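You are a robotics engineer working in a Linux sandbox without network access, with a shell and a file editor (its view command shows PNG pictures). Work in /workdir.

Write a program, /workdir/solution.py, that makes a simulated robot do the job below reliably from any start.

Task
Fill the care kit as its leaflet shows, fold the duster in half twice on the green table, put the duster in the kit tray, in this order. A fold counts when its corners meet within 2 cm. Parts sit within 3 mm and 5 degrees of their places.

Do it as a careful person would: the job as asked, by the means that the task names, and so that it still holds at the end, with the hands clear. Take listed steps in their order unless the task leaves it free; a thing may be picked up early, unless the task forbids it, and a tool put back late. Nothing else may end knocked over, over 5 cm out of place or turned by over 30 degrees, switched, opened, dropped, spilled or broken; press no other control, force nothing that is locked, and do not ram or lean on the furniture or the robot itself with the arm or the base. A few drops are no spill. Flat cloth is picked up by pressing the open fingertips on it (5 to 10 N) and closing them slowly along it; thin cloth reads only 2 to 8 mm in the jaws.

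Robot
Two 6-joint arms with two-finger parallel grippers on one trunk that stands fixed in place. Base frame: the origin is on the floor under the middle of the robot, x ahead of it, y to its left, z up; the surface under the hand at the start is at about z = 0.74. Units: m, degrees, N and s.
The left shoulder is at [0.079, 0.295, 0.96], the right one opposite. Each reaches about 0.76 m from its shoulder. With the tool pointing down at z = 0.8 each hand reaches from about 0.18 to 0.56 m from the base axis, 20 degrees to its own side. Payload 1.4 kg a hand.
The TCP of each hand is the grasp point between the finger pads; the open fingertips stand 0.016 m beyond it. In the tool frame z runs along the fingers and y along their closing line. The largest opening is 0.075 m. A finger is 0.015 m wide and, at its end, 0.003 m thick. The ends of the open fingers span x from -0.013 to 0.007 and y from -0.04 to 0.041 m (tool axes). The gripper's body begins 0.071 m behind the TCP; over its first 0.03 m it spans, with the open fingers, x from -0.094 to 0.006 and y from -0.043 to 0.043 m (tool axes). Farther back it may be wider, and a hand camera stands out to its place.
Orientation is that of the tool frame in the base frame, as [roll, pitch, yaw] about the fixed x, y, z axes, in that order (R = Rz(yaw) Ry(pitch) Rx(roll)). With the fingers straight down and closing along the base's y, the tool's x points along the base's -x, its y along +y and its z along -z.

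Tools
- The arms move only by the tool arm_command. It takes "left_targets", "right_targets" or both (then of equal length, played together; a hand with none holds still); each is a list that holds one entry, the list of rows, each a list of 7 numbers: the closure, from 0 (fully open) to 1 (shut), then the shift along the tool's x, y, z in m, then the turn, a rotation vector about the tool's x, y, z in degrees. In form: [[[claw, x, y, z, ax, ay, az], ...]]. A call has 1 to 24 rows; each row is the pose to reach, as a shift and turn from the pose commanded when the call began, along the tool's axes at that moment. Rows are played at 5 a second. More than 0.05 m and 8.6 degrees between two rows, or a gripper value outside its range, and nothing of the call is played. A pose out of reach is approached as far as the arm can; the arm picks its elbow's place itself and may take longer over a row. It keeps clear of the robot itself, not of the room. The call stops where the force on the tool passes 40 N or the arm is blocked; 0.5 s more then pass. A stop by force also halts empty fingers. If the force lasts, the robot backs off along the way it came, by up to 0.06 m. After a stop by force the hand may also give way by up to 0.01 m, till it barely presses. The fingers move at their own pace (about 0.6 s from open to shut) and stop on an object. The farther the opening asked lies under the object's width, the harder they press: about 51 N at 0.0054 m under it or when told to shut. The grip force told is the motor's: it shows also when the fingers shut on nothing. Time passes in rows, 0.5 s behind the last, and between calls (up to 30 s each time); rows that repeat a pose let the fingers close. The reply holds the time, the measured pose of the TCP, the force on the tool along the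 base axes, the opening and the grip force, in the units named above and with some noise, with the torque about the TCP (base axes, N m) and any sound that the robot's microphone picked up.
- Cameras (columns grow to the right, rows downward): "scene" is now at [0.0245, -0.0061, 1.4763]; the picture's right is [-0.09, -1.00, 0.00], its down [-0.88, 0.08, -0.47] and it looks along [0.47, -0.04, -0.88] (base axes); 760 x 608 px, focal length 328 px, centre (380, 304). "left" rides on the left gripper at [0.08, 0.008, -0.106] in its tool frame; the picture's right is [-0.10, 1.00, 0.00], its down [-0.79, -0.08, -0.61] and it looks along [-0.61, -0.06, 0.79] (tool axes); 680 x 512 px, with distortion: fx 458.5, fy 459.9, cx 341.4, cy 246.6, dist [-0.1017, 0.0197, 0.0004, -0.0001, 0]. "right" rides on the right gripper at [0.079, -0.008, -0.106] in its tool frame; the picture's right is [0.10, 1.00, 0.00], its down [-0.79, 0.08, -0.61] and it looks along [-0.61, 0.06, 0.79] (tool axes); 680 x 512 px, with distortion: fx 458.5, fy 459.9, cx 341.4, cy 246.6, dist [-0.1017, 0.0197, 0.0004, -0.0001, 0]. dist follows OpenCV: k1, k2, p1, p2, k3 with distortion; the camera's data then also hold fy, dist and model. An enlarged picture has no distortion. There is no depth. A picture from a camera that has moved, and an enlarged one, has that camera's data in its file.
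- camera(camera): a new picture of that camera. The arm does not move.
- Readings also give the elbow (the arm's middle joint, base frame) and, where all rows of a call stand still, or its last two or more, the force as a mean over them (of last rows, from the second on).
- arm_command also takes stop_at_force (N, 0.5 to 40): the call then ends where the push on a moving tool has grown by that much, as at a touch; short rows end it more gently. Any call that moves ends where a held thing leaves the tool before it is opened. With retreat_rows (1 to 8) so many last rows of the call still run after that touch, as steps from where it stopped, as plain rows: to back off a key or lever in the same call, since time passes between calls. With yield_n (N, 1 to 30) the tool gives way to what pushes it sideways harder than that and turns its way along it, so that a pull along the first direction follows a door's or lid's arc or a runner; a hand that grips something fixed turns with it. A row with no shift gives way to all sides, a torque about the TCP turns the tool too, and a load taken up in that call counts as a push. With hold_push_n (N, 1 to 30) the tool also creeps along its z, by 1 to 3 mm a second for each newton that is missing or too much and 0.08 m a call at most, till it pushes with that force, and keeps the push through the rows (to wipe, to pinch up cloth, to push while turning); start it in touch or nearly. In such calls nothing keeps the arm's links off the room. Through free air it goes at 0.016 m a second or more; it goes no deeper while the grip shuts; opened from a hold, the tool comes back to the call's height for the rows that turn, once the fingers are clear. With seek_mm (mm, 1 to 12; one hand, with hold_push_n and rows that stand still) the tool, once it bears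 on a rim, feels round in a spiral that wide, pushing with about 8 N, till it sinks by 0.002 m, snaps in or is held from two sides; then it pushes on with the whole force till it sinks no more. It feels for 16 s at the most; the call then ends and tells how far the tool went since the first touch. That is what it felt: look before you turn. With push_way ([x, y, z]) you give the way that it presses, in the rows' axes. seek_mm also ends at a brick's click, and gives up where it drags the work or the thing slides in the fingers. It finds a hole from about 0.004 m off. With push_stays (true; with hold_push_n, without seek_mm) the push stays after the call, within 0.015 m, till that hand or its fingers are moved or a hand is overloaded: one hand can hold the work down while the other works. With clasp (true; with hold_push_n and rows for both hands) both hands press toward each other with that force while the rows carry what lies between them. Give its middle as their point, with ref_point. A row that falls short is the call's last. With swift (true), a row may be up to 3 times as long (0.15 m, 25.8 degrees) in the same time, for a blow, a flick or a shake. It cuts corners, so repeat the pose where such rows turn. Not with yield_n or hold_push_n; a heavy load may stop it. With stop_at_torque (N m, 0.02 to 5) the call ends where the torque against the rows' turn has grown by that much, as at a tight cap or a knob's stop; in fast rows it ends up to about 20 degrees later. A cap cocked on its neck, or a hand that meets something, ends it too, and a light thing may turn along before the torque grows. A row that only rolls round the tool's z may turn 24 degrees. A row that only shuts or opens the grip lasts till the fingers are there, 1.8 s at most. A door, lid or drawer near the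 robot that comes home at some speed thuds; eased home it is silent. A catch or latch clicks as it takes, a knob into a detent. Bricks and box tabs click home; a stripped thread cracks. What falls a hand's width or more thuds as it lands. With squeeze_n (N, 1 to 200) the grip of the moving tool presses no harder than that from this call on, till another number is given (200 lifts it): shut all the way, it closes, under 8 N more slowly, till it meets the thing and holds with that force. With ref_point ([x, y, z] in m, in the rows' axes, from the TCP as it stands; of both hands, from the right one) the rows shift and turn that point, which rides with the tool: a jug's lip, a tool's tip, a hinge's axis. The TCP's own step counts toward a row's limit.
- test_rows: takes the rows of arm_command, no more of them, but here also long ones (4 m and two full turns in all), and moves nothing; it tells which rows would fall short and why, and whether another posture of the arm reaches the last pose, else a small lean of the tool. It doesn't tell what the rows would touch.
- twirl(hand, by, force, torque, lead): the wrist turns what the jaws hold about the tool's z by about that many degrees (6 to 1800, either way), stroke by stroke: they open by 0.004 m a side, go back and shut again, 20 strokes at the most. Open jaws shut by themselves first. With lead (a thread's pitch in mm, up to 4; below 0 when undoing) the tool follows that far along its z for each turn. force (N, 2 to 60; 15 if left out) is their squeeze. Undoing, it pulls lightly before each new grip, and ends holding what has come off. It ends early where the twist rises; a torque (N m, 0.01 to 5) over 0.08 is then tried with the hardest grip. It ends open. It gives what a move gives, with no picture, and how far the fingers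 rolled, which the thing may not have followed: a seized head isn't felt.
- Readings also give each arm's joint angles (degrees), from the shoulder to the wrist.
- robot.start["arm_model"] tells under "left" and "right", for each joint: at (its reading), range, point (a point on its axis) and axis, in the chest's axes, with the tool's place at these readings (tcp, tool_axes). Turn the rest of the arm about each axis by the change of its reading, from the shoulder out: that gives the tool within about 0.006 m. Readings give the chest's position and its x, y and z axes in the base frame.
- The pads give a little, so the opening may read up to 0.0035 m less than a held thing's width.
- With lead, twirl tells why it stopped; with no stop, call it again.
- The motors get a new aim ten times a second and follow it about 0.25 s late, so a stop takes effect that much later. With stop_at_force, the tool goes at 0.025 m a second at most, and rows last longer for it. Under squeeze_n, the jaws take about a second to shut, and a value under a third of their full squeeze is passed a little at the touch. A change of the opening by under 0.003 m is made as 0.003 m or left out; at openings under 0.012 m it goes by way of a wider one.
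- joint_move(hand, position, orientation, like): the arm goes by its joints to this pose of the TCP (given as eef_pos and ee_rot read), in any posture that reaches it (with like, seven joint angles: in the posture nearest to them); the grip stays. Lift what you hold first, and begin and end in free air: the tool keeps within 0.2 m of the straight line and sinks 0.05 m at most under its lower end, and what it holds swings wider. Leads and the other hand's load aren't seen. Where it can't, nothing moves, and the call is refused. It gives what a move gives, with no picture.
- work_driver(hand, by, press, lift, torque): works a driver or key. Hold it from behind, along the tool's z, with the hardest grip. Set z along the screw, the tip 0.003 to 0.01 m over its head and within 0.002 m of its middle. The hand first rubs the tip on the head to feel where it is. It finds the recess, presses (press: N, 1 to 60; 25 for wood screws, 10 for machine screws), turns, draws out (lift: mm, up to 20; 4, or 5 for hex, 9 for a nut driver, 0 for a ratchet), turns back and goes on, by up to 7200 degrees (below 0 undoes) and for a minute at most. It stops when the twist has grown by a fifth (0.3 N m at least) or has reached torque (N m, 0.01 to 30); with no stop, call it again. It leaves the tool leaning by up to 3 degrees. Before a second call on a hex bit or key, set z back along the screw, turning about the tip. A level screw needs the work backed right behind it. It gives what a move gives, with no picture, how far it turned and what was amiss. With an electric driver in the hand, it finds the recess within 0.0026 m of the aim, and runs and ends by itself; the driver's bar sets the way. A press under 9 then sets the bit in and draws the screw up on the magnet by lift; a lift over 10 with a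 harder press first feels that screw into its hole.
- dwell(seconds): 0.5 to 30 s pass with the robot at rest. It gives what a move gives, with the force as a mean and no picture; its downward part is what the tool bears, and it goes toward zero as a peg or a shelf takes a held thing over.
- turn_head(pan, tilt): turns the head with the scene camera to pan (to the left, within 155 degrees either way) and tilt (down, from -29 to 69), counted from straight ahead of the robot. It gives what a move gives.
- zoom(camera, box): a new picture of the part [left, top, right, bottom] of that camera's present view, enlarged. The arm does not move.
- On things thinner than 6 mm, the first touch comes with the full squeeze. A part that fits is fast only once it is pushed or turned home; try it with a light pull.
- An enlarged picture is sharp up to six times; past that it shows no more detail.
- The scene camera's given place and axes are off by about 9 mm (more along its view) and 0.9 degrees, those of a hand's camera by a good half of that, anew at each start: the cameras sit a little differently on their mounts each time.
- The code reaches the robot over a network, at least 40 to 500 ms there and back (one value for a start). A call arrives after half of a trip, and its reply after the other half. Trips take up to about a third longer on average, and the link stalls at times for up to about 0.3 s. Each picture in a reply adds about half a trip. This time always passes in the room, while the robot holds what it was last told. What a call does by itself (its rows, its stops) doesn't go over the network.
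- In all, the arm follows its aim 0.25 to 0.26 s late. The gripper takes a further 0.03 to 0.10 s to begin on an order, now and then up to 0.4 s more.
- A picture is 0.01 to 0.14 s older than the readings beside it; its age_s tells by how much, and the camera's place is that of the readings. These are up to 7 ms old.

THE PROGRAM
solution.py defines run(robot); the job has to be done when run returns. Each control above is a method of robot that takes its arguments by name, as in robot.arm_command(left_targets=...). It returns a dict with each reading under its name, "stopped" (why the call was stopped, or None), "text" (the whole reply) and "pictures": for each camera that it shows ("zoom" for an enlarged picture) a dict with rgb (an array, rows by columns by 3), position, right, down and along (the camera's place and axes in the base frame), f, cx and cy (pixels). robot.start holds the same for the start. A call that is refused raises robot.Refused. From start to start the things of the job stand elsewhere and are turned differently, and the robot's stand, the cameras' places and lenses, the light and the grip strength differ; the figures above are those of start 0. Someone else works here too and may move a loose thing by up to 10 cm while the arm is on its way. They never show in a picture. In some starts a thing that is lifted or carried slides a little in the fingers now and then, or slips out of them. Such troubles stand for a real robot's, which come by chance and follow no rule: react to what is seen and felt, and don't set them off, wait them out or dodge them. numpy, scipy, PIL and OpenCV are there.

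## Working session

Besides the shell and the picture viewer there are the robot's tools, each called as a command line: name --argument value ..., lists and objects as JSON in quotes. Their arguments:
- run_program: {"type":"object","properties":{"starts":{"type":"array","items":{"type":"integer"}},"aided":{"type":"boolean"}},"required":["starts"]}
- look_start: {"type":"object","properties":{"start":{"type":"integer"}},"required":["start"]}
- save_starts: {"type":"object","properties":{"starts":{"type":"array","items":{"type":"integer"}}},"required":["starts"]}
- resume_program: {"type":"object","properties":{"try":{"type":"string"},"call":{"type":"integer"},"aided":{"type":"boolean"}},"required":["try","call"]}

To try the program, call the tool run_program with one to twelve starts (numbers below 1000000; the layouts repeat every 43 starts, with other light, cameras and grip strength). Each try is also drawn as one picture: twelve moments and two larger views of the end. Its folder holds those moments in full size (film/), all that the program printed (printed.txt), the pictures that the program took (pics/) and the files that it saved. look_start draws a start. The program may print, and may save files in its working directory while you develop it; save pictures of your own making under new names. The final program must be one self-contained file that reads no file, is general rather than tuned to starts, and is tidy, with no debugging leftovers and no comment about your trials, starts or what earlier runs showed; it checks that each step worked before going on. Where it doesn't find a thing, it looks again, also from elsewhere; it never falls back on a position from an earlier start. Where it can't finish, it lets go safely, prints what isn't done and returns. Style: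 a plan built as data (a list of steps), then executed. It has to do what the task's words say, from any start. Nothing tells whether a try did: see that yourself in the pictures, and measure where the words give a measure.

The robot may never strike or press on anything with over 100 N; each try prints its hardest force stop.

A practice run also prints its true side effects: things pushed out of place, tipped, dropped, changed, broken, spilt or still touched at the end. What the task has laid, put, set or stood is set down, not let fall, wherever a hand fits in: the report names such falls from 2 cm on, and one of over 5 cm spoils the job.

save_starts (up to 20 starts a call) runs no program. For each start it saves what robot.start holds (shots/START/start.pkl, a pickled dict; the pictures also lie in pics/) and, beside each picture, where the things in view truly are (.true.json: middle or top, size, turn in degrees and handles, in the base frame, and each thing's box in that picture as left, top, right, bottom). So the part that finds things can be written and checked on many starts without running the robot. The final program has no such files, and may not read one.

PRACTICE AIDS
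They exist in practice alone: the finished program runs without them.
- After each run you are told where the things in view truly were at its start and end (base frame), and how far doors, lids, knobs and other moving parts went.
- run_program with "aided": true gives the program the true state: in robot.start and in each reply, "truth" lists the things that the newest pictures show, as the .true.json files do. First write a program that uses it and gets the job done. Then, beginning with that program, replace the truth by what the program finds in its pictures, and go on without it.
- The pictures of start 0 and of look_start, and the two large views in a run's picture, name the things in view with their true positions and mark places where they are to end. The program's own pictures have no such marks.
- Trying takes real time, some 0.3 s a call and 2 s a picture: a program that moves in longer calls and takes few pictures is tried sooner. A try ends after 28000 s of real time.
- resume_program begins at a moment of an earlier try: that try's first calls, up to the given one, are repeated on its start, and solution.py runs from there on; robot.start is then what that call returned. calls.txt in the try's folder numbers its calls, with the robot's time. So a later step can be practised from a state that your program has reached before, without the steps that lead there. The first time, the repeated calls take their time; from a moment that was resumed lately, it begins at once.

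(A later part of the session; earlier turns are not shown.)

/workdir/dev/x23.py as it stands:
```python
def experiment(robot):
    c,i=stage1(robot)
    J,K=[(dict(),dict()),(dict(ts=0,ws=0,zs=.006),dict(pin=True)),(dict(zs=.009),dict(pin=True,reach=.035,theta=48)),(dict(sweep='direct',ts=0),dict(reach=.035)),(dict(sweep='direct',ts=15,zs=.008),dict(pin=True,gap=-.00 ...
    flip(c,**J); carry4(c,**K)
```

run_program --starts '[0,8,30,26,20,28]' --aided true

```text
start 0: the program ran to its end; ended at 176 s after 98 calls; force stops 0; side effects: none; picture: runs/036_start0/film.png
truly, at the start (base frame, m): polish tin middle [0.356, 0.335, 0.755], turned 120.0 degrees; oil bottle middle [0.445, 0.283, 0.779], turned 68.0 degrees; buffing brush middle [0.637, 0.288, 0.759], turned 42.0 degrees; filler stick middle [0.701, 0.227, 0.765], turned -64.0 degrees; filler stick middle [0.264, 0.264, 0.765], turned -78.0 degrees; duster middle [0.423, 0.032, 0.74], its own corners [[0.253, 0.196, 0.741], [0.262, -0.128, 0.741], [0.585, -0.125, 0.741], [0.576, 0.198, 0.741]], 100% lying open; green table top [0.535, -0.02, 0.74], turned -90.0 degrees; kit tray top [0.389, -0.286, 0.745], turned -90.0 degrees; kit tray middle [0.43, -0.286, 0.753], turned -90.0 degrees
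truly, at the end (base frame, m): polish tin middle [0.356, 0.335, 0.755], turned 120.0 degrees; oil bottle middle [0.445, 0.283, 0.779], turned 68.0 degrees; buffing brush middle [0.637, 0.288, 0.759], turned 42.0 degrees; filler stick middle [0.701, 0.227, 0.765], turned -64.0 degrees; filler stick middle [0.264, 0.264, 0.765], turned -78.0 degrees; duster middle [0.346, -0.259, 0.763], its own corners [[0.444, -0.192, 0.746], [0.316, -0.193, 0.746], [0.343, -0.186, 0.746], [0.394, -0.228, 0.746]], 25% lying open; green table top [0.535, -0.02, 0.74], turned -90.0 degrees; kit tray top [0.389, -0.286, 0.745], turned -90.0 degrees

start 8: the program ran to its end; ended at 202 s after 106 calls; force stops 0; side effects: none; picture: runs/036_start8/film.png
truly, at the start (base frame, m): polish tin middle [0.301, 0.248, 0.755], turned 179.0 degrees; oil bottle middle [0.621, 0.328, 0.779], turned 78.0 degrees; buffing brush middle [0.386, 0.275, 0.759], turned 40.0 degrees; filler stick middle [0.478, 0.333, 0.765], turned -32.0 degrees; filler stick middle [0.456, 0.285, 0.765], turned -167.0 degrees; duster middle [0.434, 0.024, 0.74], its own corners [[0.269, 0.193, 0.741], [0.268, -0.131, 0.741], [0.591, -0.137, 0.741], [0.592, 0.186, 0.741]], 100% lying open; green table top [0.535, -0.02, 0.74], turned -90.0 degrees; kit tray top [0.389, -0.286, 0.745], turned -90.0 degrees; kit tray middle [0.43, -0.286, 0.753], turned -90.0 degrees
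truly, at the end (base frame, m): polish tin middle [0.301, 0.248, 0.755], turned 179.0 degrees; oil bottle middle [0.621, 0.328, 0.779], turned 78.0 degrees; buffing brush middle [0.386, 0.275, 0.759], turned 40.0 degrees; filler stick middle [0.478, 0.333, 0.765], turned -32.0 degrees; filler stick middle [0.456, 0.285, 0.765], turned -167.0 degrees; duster middle [0.381, -0.28, 0.752], its own corners [[0.454, -0.2, 0.747], [0.452, -0.216, 0.746], [0.438, -0.209, 0.747], [0.469, -0.206, 0.746]], 26% lying open; green table top [0.535, -0.02, 0.74], turned -90.0 degrees; kit tray top [0.389, -0.286, 0.745], turned -90.0 degrees

start 30: the program ran to its end; ended at 216 s after 107 calls; force stops 0; side effects: none; picture: runs/036_start30/film.png
truly, at the start (base frame, m): polish tin middle [0.379, 0.441, 0.755], turned -51.0 degrees; oil bottle middle [0.397, 0.304, 0.779], turned 178.0 degrees; buffing brush middle [0.605, 0.307, 0.759], turned 144.0 degrees; filler stick middle [0.347, 0.27, 0.765], turned -53.0 degrees; filler stick middle [0.492, 0.451, 0.765], turned -105.0 degrees; duster middle [0.452, 0.068, 0.74], its own corners [[0.27, 0.22, 0.741], [0.301, -0.102, 0.741], [0.623, -0.078, 0.741], [0.592, 0.244, 0.741]], 100% lying open; green table top [0.535, 0.03, 0.74], turned -90.0 degrees; kit tray top [0.389, -0.236, 0.745], turned -90.0 degrees; kit tray middle [0.43, -0.236, 0.753], turned -90.0 degrees
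truly, at the end (base frame, m): polish tin middle [0.379, 0.441, 0.755], turned -51.0 degrees; oil bottle middle [0.397, 0.304, 0.779], turned 178.0 degrees; buffing brush middle [0.605, 0.307, 0.759], turned 144.0 degrees; filler stick middle [0.347, 0.27, 0.765], turned -53.0 degrees; filler stick middle [0.492, 0.451, 0.765], turned -105.0 degrees; duster middle [0.371, -0.181, 0.759], its own corners [[0.432, -0.144, 0.752], [0.311, -0.046, 0.746], [0.313, -0.048, 0.746], [0.4, -0.14, 0.761]], 26% lying open; green table top [0.535, 0.03, 0.74], turned -90.0 degrees; kit tray top [0.389, -0.236, 0.745], turned -90.0 degrees

start 26: the program ran to its end; ended at 205 s after 93 calls; force stops 2, the hardest at 65 N; side effects: none; picture: runs/036_start26/film.png
truly, at the start (base frame, m): polish tin middle [0.307, 0.231, 0.755], turned -177.0 degrees; oil bottle middle [0.482, 0.204, 0.779], turned -85.0 degrees; buffing brush middle [0.605, 0.262, 0.759], turned 98.0 degrees; filler stick middle [0.368, 0.268, 0.765], turned -46.0 degrees; filler stick middle [0.535, 0.211, 0.765], turned -162.0 degrees; duster middle [0.427, -0.013, 0.74], its own corners [[0.267, 0.161, 0.741], [0.256, -0.162, 0.741], [0.579, -0.18, 0.741], [0.59, 0.143, 0.741]], 100% lying open; green table top [0.535, -0.07, 0.74], turned -90.0 degrees; kit tray top [0.389, -0.336, 0.745], turned -90.0 degrees; kit tray middle [0.43, -0.336, 0.753], turned -90.0 degrees
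truly, at the end (base frame, m): polish tin middle [0.307, 0.231, 0.755], turned -177.0 degrees; oil bottle middle [0.482, 0.204, 0.779], turned -85.0 degrees; buffing brush middle [0.605, 0.262, 0.759], turned 98.0 degrees; filler stick middle [0.368, 0.268, 0.765], turned -46.0 degrees; filler stick middle [0.535, 0.211, 0.765], turned -162.0 degrees; duster middle [0.381, -0.329, 0.754], its own corners [[0.372, -0.193, 0.764], [0.471, -0.275, 0.741], [0.473, -0.276, 0.753], [0.324, -0.289, 0.751]], 30% lying open; green table top [0.535, -0.07, 0.74], turned -90.0 degrees; kit tray top [0.419, -0.12, 0.745], turned -115.0 degrees

start 20: the program ran to its end; ended at 223 s after 100 calls; force stops 1, the hardest at 40 N; side effects: none; picture: runs/036_start20/film.png
truly, at the start (base frame, m): polish tin middle [0.699, 0.158, 0.755], turned 107.0 degrees; oil bottle middle [0.356, 0.321, 0.779], turned -22.0 degrees; buffing brush middle [0.277, 0.382, 0.759], turned -9.0 degrees; filler stick middle [0.501, 0.25, 0.765], turned -168.0 degrees; filler stick middle [0.353, 0.246, 0.765], turned -26.0 degrees; duster middle [0.42, 0.011, 0.74], its own corners [[0.242, 0.168, 0.741], [0.265, -0.155, 0.741], [0.587, -0.139, 0.741], [0.565, 0.183, 0.741]], 100% lying open; green table top [0.535, -0.02, 0.74], turned -90.0 degrees; kit tray top [0.389, -0.286, 0.745], turned -90.0 degrees; kit tray middle [0.43, -0.286, 0.753], turned -90.0 degrees
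truly, at the end (base frame, m): polish tin middle [0.699, 0.158, 0.755], turned 107.0 degrees; oil bottle middle [0.356, 0.321, 0.779], turned -22.0 degrees; buffing brush middle [0.277, 0.382, 0.759], turned -9.0 degrees; filler stick middle [0.501, 0.25, 0.765], turned -168.0 degrees; filler stick middle [0.353, 0.246, 0.765], turned -26.0 degrees; duster middle [0.465, -0.008, 0.745], its own corners [[0.526, 0.075, 0.747], [0.512, 0.073, 0.741], [0.512, 0.078, 0.741], [0.532, 0.08, 0.751]], 28% lying open; green table top [0.535, -0.02, 0.74], turned -90.0 degrees; kit tray top [0.389, -0.286, 0.745], turned -90.0 degrees

start 28: the program ran to its end; ended at 171 s after 97 calls; force stops 0; side effects: none; picture: runs/036_start28/film.png
truly, at the start (base frame, m): polish tin middle [0.632, 0.287, 0.755], turned 166.0 degrees; oil bottle middle [0.336, 0.251, 0.779], turned -75.0 degrees; buffing brush middle [0.282, 0.401, 0.759], turned -177.0 degrees; filler stick middle [0.551, 0.331, 0.765], turned 133.0 degrees; filler stick middle [0.334, 0.373, 0.765], turned -18.0 degrees; duster middle [0.435, 0.049, 0.74], its own corners [[0.238, 0.181, 0.741], [0.303, -0.136, 0.741], [0.621, -0.077, 0.741], [0.556, 0.239, 0.741]], 100% lying open; green table top [0.535, -0.02, 0.74], turned -90.0 degrees; kit tray top [0.389, -0.286, 0.745], turned -90.0 degrees; kit tray middle [0.43, -0.286, 0.753], turned -90.0 degrees
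truly, at the end (base frame, m): polish tin middle [0.632, 0.287, 0.755], turned 166.0 degrees; oil bottle middle [0.336, 0.251, 0.779], turned -75.0 degrees; buffing brush middle [0.282, 0.401, 0.759], turned -177.0 degrees; filler stick middle [0.551, 0.331, 0.765], turned 133.0 degrees; filler stick middle [0.334, 0.373, 0.765], turned -18.0 degrees; duster middle [0.378, -0.247, 0.753], its own corners [[0.429, -0.185, 0.761], [0.361, -0.131, 0.741], [0.365, -0.13, 0.746], [0.449, -0.201, 0.764]], 30% lying open; green table top [0.535, -0.02, 0.74], turned -90.0 degrees; kit tray top [0.389, -0.286, 0.745], turned -90.0 degrees
```

```bash
cd /workdir && wc -l src/*.py dev/devx.py dev/x[d-l].py dev/x23.py && cat src/a_head.py src/b_geom.py src/e_arm.py
```

```text
    9 src/a_head.py
  116 src/b_geom.py
  121 src/c_view.py
  152 src/d_things.py
  268 src/e_arm.py
   87 src/g_cell.py
   51 dev/devx.py
  212 dev/xd.py
   73 dev/xe.py
   34 dev/xf.py
   45 dev/xg.py
   34 dev/xh.py
   40 dev/xi.py
   52 dev/xj.py
   29 dev/xk.py
   42 dev/xl.py
    4 dev/x23.py
 1369 total
"""Fill the care kit as its leaflet shows, fold the duster twice and lay it in the kit tray."""
import re
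from collections import namedtuple

import cv2
import numpy as np
from scipy import ndimage
from scipy.spatial.transform import Rotation

# ---------------------------------------------------------------- geometry

UP = np.array([0.0, 0.0, 1.0])
TABLE_Z = 0.74


def unit(v):
    v = np.asarray(v, float)
    return v / np.maximum(np.linalg.norm(v, axis=-1, keepdims=True), 1e-12)


def norm(v):
    return np.linalg.norm(v, axis=-1)


def at_height(p, z):
    return np.array([p[0], p[1], z])


def flat(v):
    return at_height(v, 0.0)


def bearing(v):
    return np.degrees(np.arctan2(v[1], v[0]))


def turned(rotvec):
    return cv2.Rodrigues(np.asarray(rotvec, float))[0]


def about_z(degrees):
    return turned(UP * np.radians(degrees))


def rotvec_of(matrix):
    return Rotation.from_matrix(matrix).as_rotvec()


def segment(a, b, n):
    """Points along a straight edge, with their tangents."""
    a, b = np.asarray(a, float), np.asarray(b, float)
    return a + (b - a) * (np.arange(n)[:, None] + 0.5) / n, np.tile(unit(b - a), (n, 1))


def arc(centre, radius, n, start=0.0, end=2 * np.pi, axes=np.eye(3)):
    """Points along a circular edge, with their tangents."""
    a = (start + (np.arange(n) + 0.5) / n * (end - start))[:, None]
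    return (centre + radius * (np.cos(a) * axes[0] + np.sin(a) * axes[1]),
            np.cos(a) * axes[1] - np.sin(a) * axes[0])


def joined(edges):
    return np.vstack([e[0] for e in edges]), np.vstack([e[1] for e in edges])


def slopes(function, x, steps):
    """How a function changes along each of the steps, as columns."""
    value = function(x)
    return np.stack([(function(x + step * 1e-3) - value) / 1e-3 for step in steps], 1)


def solve(residuals, x, mean, spread, scale, rounds=4):
    """Robust Gauss-Newton fit of x under a Gaussian prior, given as deviations or as a covariance.

    Returns x and its covariance.
    """
    root = np.diag(spread) if np.ndim(spread) == 1 else np.linalg.cholesky(spread)
    x, firmness = np.array(x, float), np.eye(len(x))
    for _ in range(rounds):
        r = residuals(x)
        if not len(r):
            break
        jacobian = slopes(residuals, x, root.T)
        weighted = jacobian.T / (scale ** 2 + r ** 2)
        firmness = weighted @ jacobian + np.eye(len(x))
        x -= root @ np.linalg.solve(firmness, weighted @ r + np.linalg.solve(root, x - mean))
    return x, root @ np.linalg.solve(firmness, root.T)


class Pose(namedtuple("Pose", "at axes")):
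    """A place and an attitude; the columns of `axes` are the frame's x, y and z."""

    def shifted(self, by):
        return Pose(self.at + by, self.axes)

    def raised_to(self, z):
        return Pose(at_height(self.at, max(z, self.at[2])), self.axes)

    def outward(self, points):
        return self.at + np.asarray(points) @ self.axes.T

    def inward(self, points):
        return (np.asarray(points) - self.at) @ self.axes

    def turned_about(self, point, turn):
        return Pose(point + turn @ (self.at - point), turn @ self.axes)

    def toward(self, other, share):
        return Pose(self.at + (other.at - self.at) * share,
                    self.axes @ turned(rotvec_of(self.axes.T @ other.axes) * share))

    def gap(self, other):
        """The shift and the rotation vector that lead to the other pose, in this one's axes."""
        return np.r_[self.inward(other.at), rotvec_of(self.axes.T @ other.axes)]


def attitude(heading, lean):
    """The tool pointing down, its tip leaning toward the heading, its closing line level."""
    return about_z(heading) @ turned([0.0, np.radians(180 - lean), 0.0])


def placing(tool_point, at, axes):
    """The pose that brings a point of the tool to a place."""
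    return Pose(at - axes @ tool_point, axes)


# ---------------------------------------------------------------- the arms

WIDEST = 0.075
WRIST = np.array([-0.044, 0.0, -0.1663])
UPPER_ARM, FOREARM, WRIST_LINK, SHOULDER_OUT = 0.264, 0.2522, 0.074, 0.02
FINGERTIP = np.array([0.003, 0.0, 0.016])
TIP_CORNERS = np.array([[0.005, -0.0392, 0.016], [0.005, 0.0392, 0.016]])
# A finger's sections from its tip back: z, thickness, and x of its two edges.
FINGER = np.array([[0.016, 0.0035, -0.003, 0.006], [0.011, 0.0045, -0.008, 0.006],
                   [-0.010, 0.0085, -0.022, 0.006], [-0.054, 0.025, -0.052, 0.006], [-0.071, 0.027, -0.066, 0.006]])

# What the readings leave out, and how large each part of it may be.
JOINTS, SAG, BASE_SHIFT, BASE_TURN, LINKS, MOUNT = (slice(a, b) for a, b in
                                                    ((0, 6), (6, 9), (9, 12), (12, 15), (15, 18), (18, 24)))
BIAS_SPREAD = np.r_[0.012, 0.025, 0.025, 0.045, 0.035, 0.035, 0.035, 0.06, 0.1,
                    0.014, 0.01, 0.005, 0.007, 0.014, 0.007, [0.002] * 3, [0.004] * 3, [0.007] * 3]
PLAY = np.diag(np.r_[[0.0006] * 3, [0.002] * 3] ** 2)


def finger_points(opening, side):
    """Points all over one finger, in the tool frame."""
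    z = np.r_[np.arange(0.016, -0.02, -0.004), np.arange(-0.02, -0.072, -0.0085)]
    thick, back, front = (np.interp(-z, -FINGER[:, 0], column) for column in FINGER.T[1:])
    return np.vstack([np.c_[back + (front - back) * a, side * (opening / 2 + thick * b), z]
                      for a in np.linspace(0, 1, 6) for b in (0, 1)])


def box_points(low, high, pitch=0.012):
    return np.stack(np.meshgrid(*(np.linspace(a, b, 2 + int((b - a) / pitch)) for a, b in zip(low, high))), -1).reshape(-1, 3)


class Arm:
    """One arm. Its readings are some degrees off, so it learns their bias from what its camera sees."""

    def __init__(self, name, start):
        self.name, self.side = name, 1 if name == "left" else -1
        self.base = np.array([0.06, 0.3 * self.side, 0.96])
        self.bias, self.doubt = np.zeros(len(BIAS_SPREAD)), np.diag(BIAS_SPREAD ** 2)
        self.opening = WIDEST
        self.update(start)

    def update(self, reply):
        angles = reply[self.name + "_ee_rot"]
        self.reading = Pose(np.array(reply[self.name + "_eef_pos"], float),
                            Rotation.from_euler("xyz", angles, degrees=True).as_matrix())
        self.width = reply[self.name + "_gripper_width"]
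        self.force = np.array(reply[self.name + "_ft_force"], float)

    def skeleton(self, reading):
        """Shoulder, elbow, the two wrist joints, and the axis that the arm bends about."""
        wrist = reading.outward(WRIST)
        ahead = unit(flat(wrist - self.base))
        across = np.cross(UP, ahead)
        pitch = wrist - WRIST_LINK * unit(reading.axes[:, 2] - across * (reading.axes[:, 2] @ across))
        shoulder = self.base + SHOULDER_OUT * ahead
        span, line = norm(pitch - shoulder), unit(pitch - shoulder)
        along = (span ** 2 + UPPER_ARM ** 2 - FOREARM ** 2) / (2 * span)
        elbow = shoulder + line * along + np.cross(line, across) * np.sqrt(max(UPPER_ARM ** 2 - along ** 2, 0.0))
        return shoulder, elbow, pitch, wrist, across

    def true(self, reading, bias=None):
        """Where the tool is when it reads so."""
        bias = self.bias if bias is None else bias
        *chain, across = self.skeleton(reading)
        links = unit(np.diff(chain, axis=0))
        axes = UP, across, across, across, np.cross(across, links[2]), reading.axes[:, 2]
        weight = reading.outward([-0.03, 0.0, -0.11])
        turns = bias[JOINTS].copy()
        turns[1:4] += bias[SAG] * ((weight - chain[:3]) @ np.cross(across, UP))
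        pose = reading.shifted(bias[LINKS] @ links)
        for point, axis, turn in reversed(list(zip([self.base, *chain, chain[3]], axes, turns))):
            pose = pose.turned_about(point, turned(axis * turn))
        return pose.turned_about(self.base, turned(bias[BASE_TURN])).shifted(bias[BASE_SHIFT])

    def aim(self, pose):
        """What the tool has to read to be at a pose."""
        reading = pose
        for _ in range(3):
            got = self.true(reading)
            reading = Pose(reading.at + pose.at - got.at, pose.axes @ got.axes.T @ reading.axes)
        return reading

    @property
    def pose(self):
        return self.true(self.reading)

    def leeway(self, pose):
        """How far a pose is inside the arm's limits, a degree of a joint counting as 2 mm. Below 0 it is outside."""
        reading = self.aim(pose)
        shoulder, elbow, pitch, wrist, across = self.skeleton(reading)
        link, forearm, span = unit(wrist - pitch), unit(pitch - elbow), norm(pitch - shoulder)
        bend = np.degrees(np.arctan2(np.cross(forearm, link) @ across, forearm @ link))
        roll = np.degrees(np.arccos(np.clip(reading.axes[:, 0] @ np.cross(across, link), -1, 1)))
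        return min(UPPER_ARM + FOREARM - span, span - 0.13, norm(flat(wrist - self.base)) - 0.09,
                   0.002 * (88 - abs(bend - 13.8)), 0.002 * (118 - roll))

    def reaches(self, pose, spare=0.01):
        return self.leeway(pose) > spare

    def drawn_in(self, pose):
        """The pose, moved toward the arm's base as far as its reach requires."""
        inward = unit(flat(self.base - pose.at))
        nearer = (pose.shifted(inward * way) for way in np.arange(0, 0.2, 0.004))
        return next((p for p in nearer if self.reaches(p)), pose)

    def heading_to(self, point):
        return bearing(point - self.base)

    def camera(self, view, bias):
        """Where the camera was that took a picture at the present reading."""
        tool = self.true(self.reading, bias)
        axes = tool.axes @ turned(bias[MOUNT][3:]) @ self.reading.axes.T @ view.axes
        return Pose(tool.outward(self.reading.inward(view.eye) + bias[MOUNT][:3]), axes)

    def free_of_hand(self, view):
        """1 where the picture shows the room, 0 where it may show the hand itself."""
        free, pose = np.ones(view.size[::-1], np.float32), self.pose
        shapes = [finger_points(self.width, side) for side in (-1, 1)]
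        for shape in shapes + [box_points((-0.09, -0.068, -0.085), (0.008, 0.068, -0.062))]:
            hull = cv2.convexHull(np.round(view.project(pose.outward(shape))).astype(np.int32))
            cv2.fillConvexPoly(free, hull, 0.0)
            cv2.polylines(free, [hull], True, 0.0, int(6 * view.pixels_per_mm(pose.at)))
        return free

    def learn_tips(self, view, pixels):
        """Takes in where the corners of the open fingertips appear in a picture."""
        def residuals(bias):
            corners = self.true(self.reading, bias).outward(TIP_CORNERS)
            return (view.placed(*self.camera(view, bias)).project(corners) - pixels).ravel()

        for scale in (40.0, 8.0):
            bias = solve(residuals, self.bias, self.bias, self.doubt, scale, 8)[0]
        self.bias, self.doubt = solve(residuals, bias, self.bias, self.doubt, 1.5)

    def learn(self, view, fit):
        """Takes in a picture of known things and returns it in its true place, or None if they don't match.

        `fit` gets the picture where it should be and the covariance of that; it returns a nudge and its covariance.
        """
        expected = self.camera(view, self.bias)
        slope = slopes(lambda bias: expected.gap(self.camera(view, bias)), self.bias, np.eye(len(self.bias)) * 0.01) / 0.01
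        prior = slope @ self.doubt @ slope.T + PLAY
        view = view.placed(*expected)
        found = fit(view, prior)
        if found is None or found[0] @ np.linalg.solve(prior, found[0]) > 60:
            return None
        gain = self.doubt @ slope.T @ np.linalg.inv(prior)
        self.bias = self.bias + gain @ found[0]
        self.doubt = self.doubt - gain @ (prior - found[1]) @ gain.T
        return view.nudged(found[0])


# ---------------------------------------------------------------- moving and looking

ROWS_A_CALL = 24
TRAVEL_Z = 0.88


def row_count(start, end, step, degrees):
    gap = start.gap(end)
    return int(max(norm(gap[:3]) / step, np.degrees(norm(gap[3:])) / degrees)) + 1


class Trouble(Exception):
    """Something that the job needs has not worked."""


class Body:
    """The robot's controls, in true poses."""

    def __init__(self, robot):
        self.robot = robot
        self.left, self.right = self.arms = Arm("left", robot.start), Arm("right", robot.start)
        self.stopped = None

    def call(self, control, **arguments):
        reply = getattr(self.robot, control)(**arguments)
        for arm in self.arms:
            arm.update(reply)
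        self.stopped = reply["stopped"]
        return reply["text"]

    def picture(self, camera, box=None):
        if box is None:
            return self.robot.camera(camera=camera)["pictures"][camera]
        return self.robot.zoom(camera=camera, box=[int(v) for v in box])["pictures"]["zoom"]

    def play(self, rows, limp=False, **options):
        """Plays, for each arm, rows of (reading, opening). Returns whether they ran to their end.

        A limp load may seem to leave the jaws while it shifts in them; then the rows go on.
        """
        while any(rows.values()):
            limits = (0.1, 18) if options.get("swift") else (0.045, 8)
            lead_in = max(row_count(arm.reading, steps[0][0], *limits) for arm, steps in rows.items())
            targets = {}
            for arm, steps in rows.items():
                steps[:1] = [(arm.reading.toward(steps[0][0], (i + 1) / lead_in), steps[0][1]) for i in range(lead_in)]
                gaps = [(arm.reading.gap(reading), opening) for reading, opening in steps[:ROWS_A_CALL]]
                targets[arm.name + "_targets"] = [[[float(1 - opening / WIDEST), *gap[:3].tolist(), *np.degrees(gap[3:]).tolist()]
                                                   for gap, opening in gaps]]
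            last = re.search(r"stopped in row (\d+)", self.call("arm_command", **targets, **options))
            played = max(int(last[1]), 1) if last else ROWS_A_CALL
            for arm, steps in rows.items():
                arm.opening = steps[:played][-1][1]
                del steps[:played]
            if self.stopped and not (limp and "left the tool" in self.stopped):
                return False
        return True

    def rows_through(self, paths, step, degrees=6.5, before=None):
        """Rows that take each arm through its poses in straight lines, the arms in step with each other."""
        rows = before or {arm: [] for arm in paths}
        for poses in zip(*paths.values()):
            legs = {arm: (rows[arm][-1][0] if rows[arm] else arm.reading, arm.aim(pose)) for arm, pose in zip(paths, poses)}
            count = max(row_count(a, b, step, degrees) for a, b in legs.values())
            for arm, (a, b) in legs.items():
                rows[arm] += [(a.toward(b, (i + 1) / count), arm.opening) for i in range(count)]
        return rows

    def move(self, paths, step=0.03, **options):
        return self.play(self.rows_through(paths, step), **options)

    def settle(self, poses, within=0.001, tries=3):
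        """Corrects what the soft joints have left of a move."""
        for _ in range(tries):
            gaps = {arm: arm.pose.gap(pose) for arm, pose in poses.items()}
            off = {arm: [poses[arm]] for arm, gap in gaps.items() if norm(gap[:3]) + 0.06 * norm(gap[3:]) > within}
            if not off or not self.move(off, step=0.01):
                return

    def grip(self, arms, opening, rows=1, **options):
        steps = {arm: [(arm.reading, w) for w in np.linspace(arm.opening, opening, rows + 1)[1:]] for arm in arms}
        return self.play(steps, **options)

    def travel(self, arm, pose, height=TRAVEL_Z):
        """Goes up, over everything on the table, and down to a pose. The wrist never rolls round by its back."""
        start, end = arm.pose.raised_to(height), pose.raised_to(height)
        ring = min(0.25, *(norm(flat(p.at - arm.base)) for p in (start, end)))
        swings = [arm.heading_to(p.at) for p in (start, end)]
        rolls = [(bearing(np.cross(p.axes[:, 1], UP)) - swing + 180) % 360 - 180 for p, swing in zip((start, end), swings)]
        upright = [Pose(p.at, about_z(-swing - roll) @ p.axes) for p, swing, roll in zip((start, end), swings, rolls)]
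        path = []
        for share in np.linspace(0, 1, 5):
            at, axes = upright[0].toward(upright[1], share)
            at = at + unit(flat(at - arm.base)) * max(0.0, ring - norm(flat(at - arm.base)))
            path.append(arm.drawn_in(Pose(at, about_z(arm.heading_to(at) + np.interp(share, (0, 1), rolls)) @ axes)))
        rows = self.rows_through({arm: path[:1] * 2}, 0.04)
        rows = self.rows_through({arm: path[1:] + path[-1:]}, 0.08, 15, rows)
        if not self.play(self.rows_through({arm: [pose]}, 0.03, before=rows), swift=True):
            raise Trouble(f"the {arm.name} arm was stopped on its way: {self.stopped}")

    def park(self, arm):
        """Takes an arm aside, out of the head's view of the table."""
        pose = Pose(arm.base + (0.07, 0.26 * arm.side, 0.02), attitude(75 * arm.side, 0))
        if norm(arm.pose.at - pose.at) > 0.05:
            self.travel(arm, pose)


def leaning(arm, tool_point, at, turn=0.0, least=0, most=56):
    """The least leaning pose within reach that brings a point of the tool to a place, or None."""
    for lean in range(least, most + 1, 2):
        pose = placing(tool_point, at, attitude(arm.heading_to(at) + turn, lean))
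        if arm.reaches(pose):
            return pose
    return None
```

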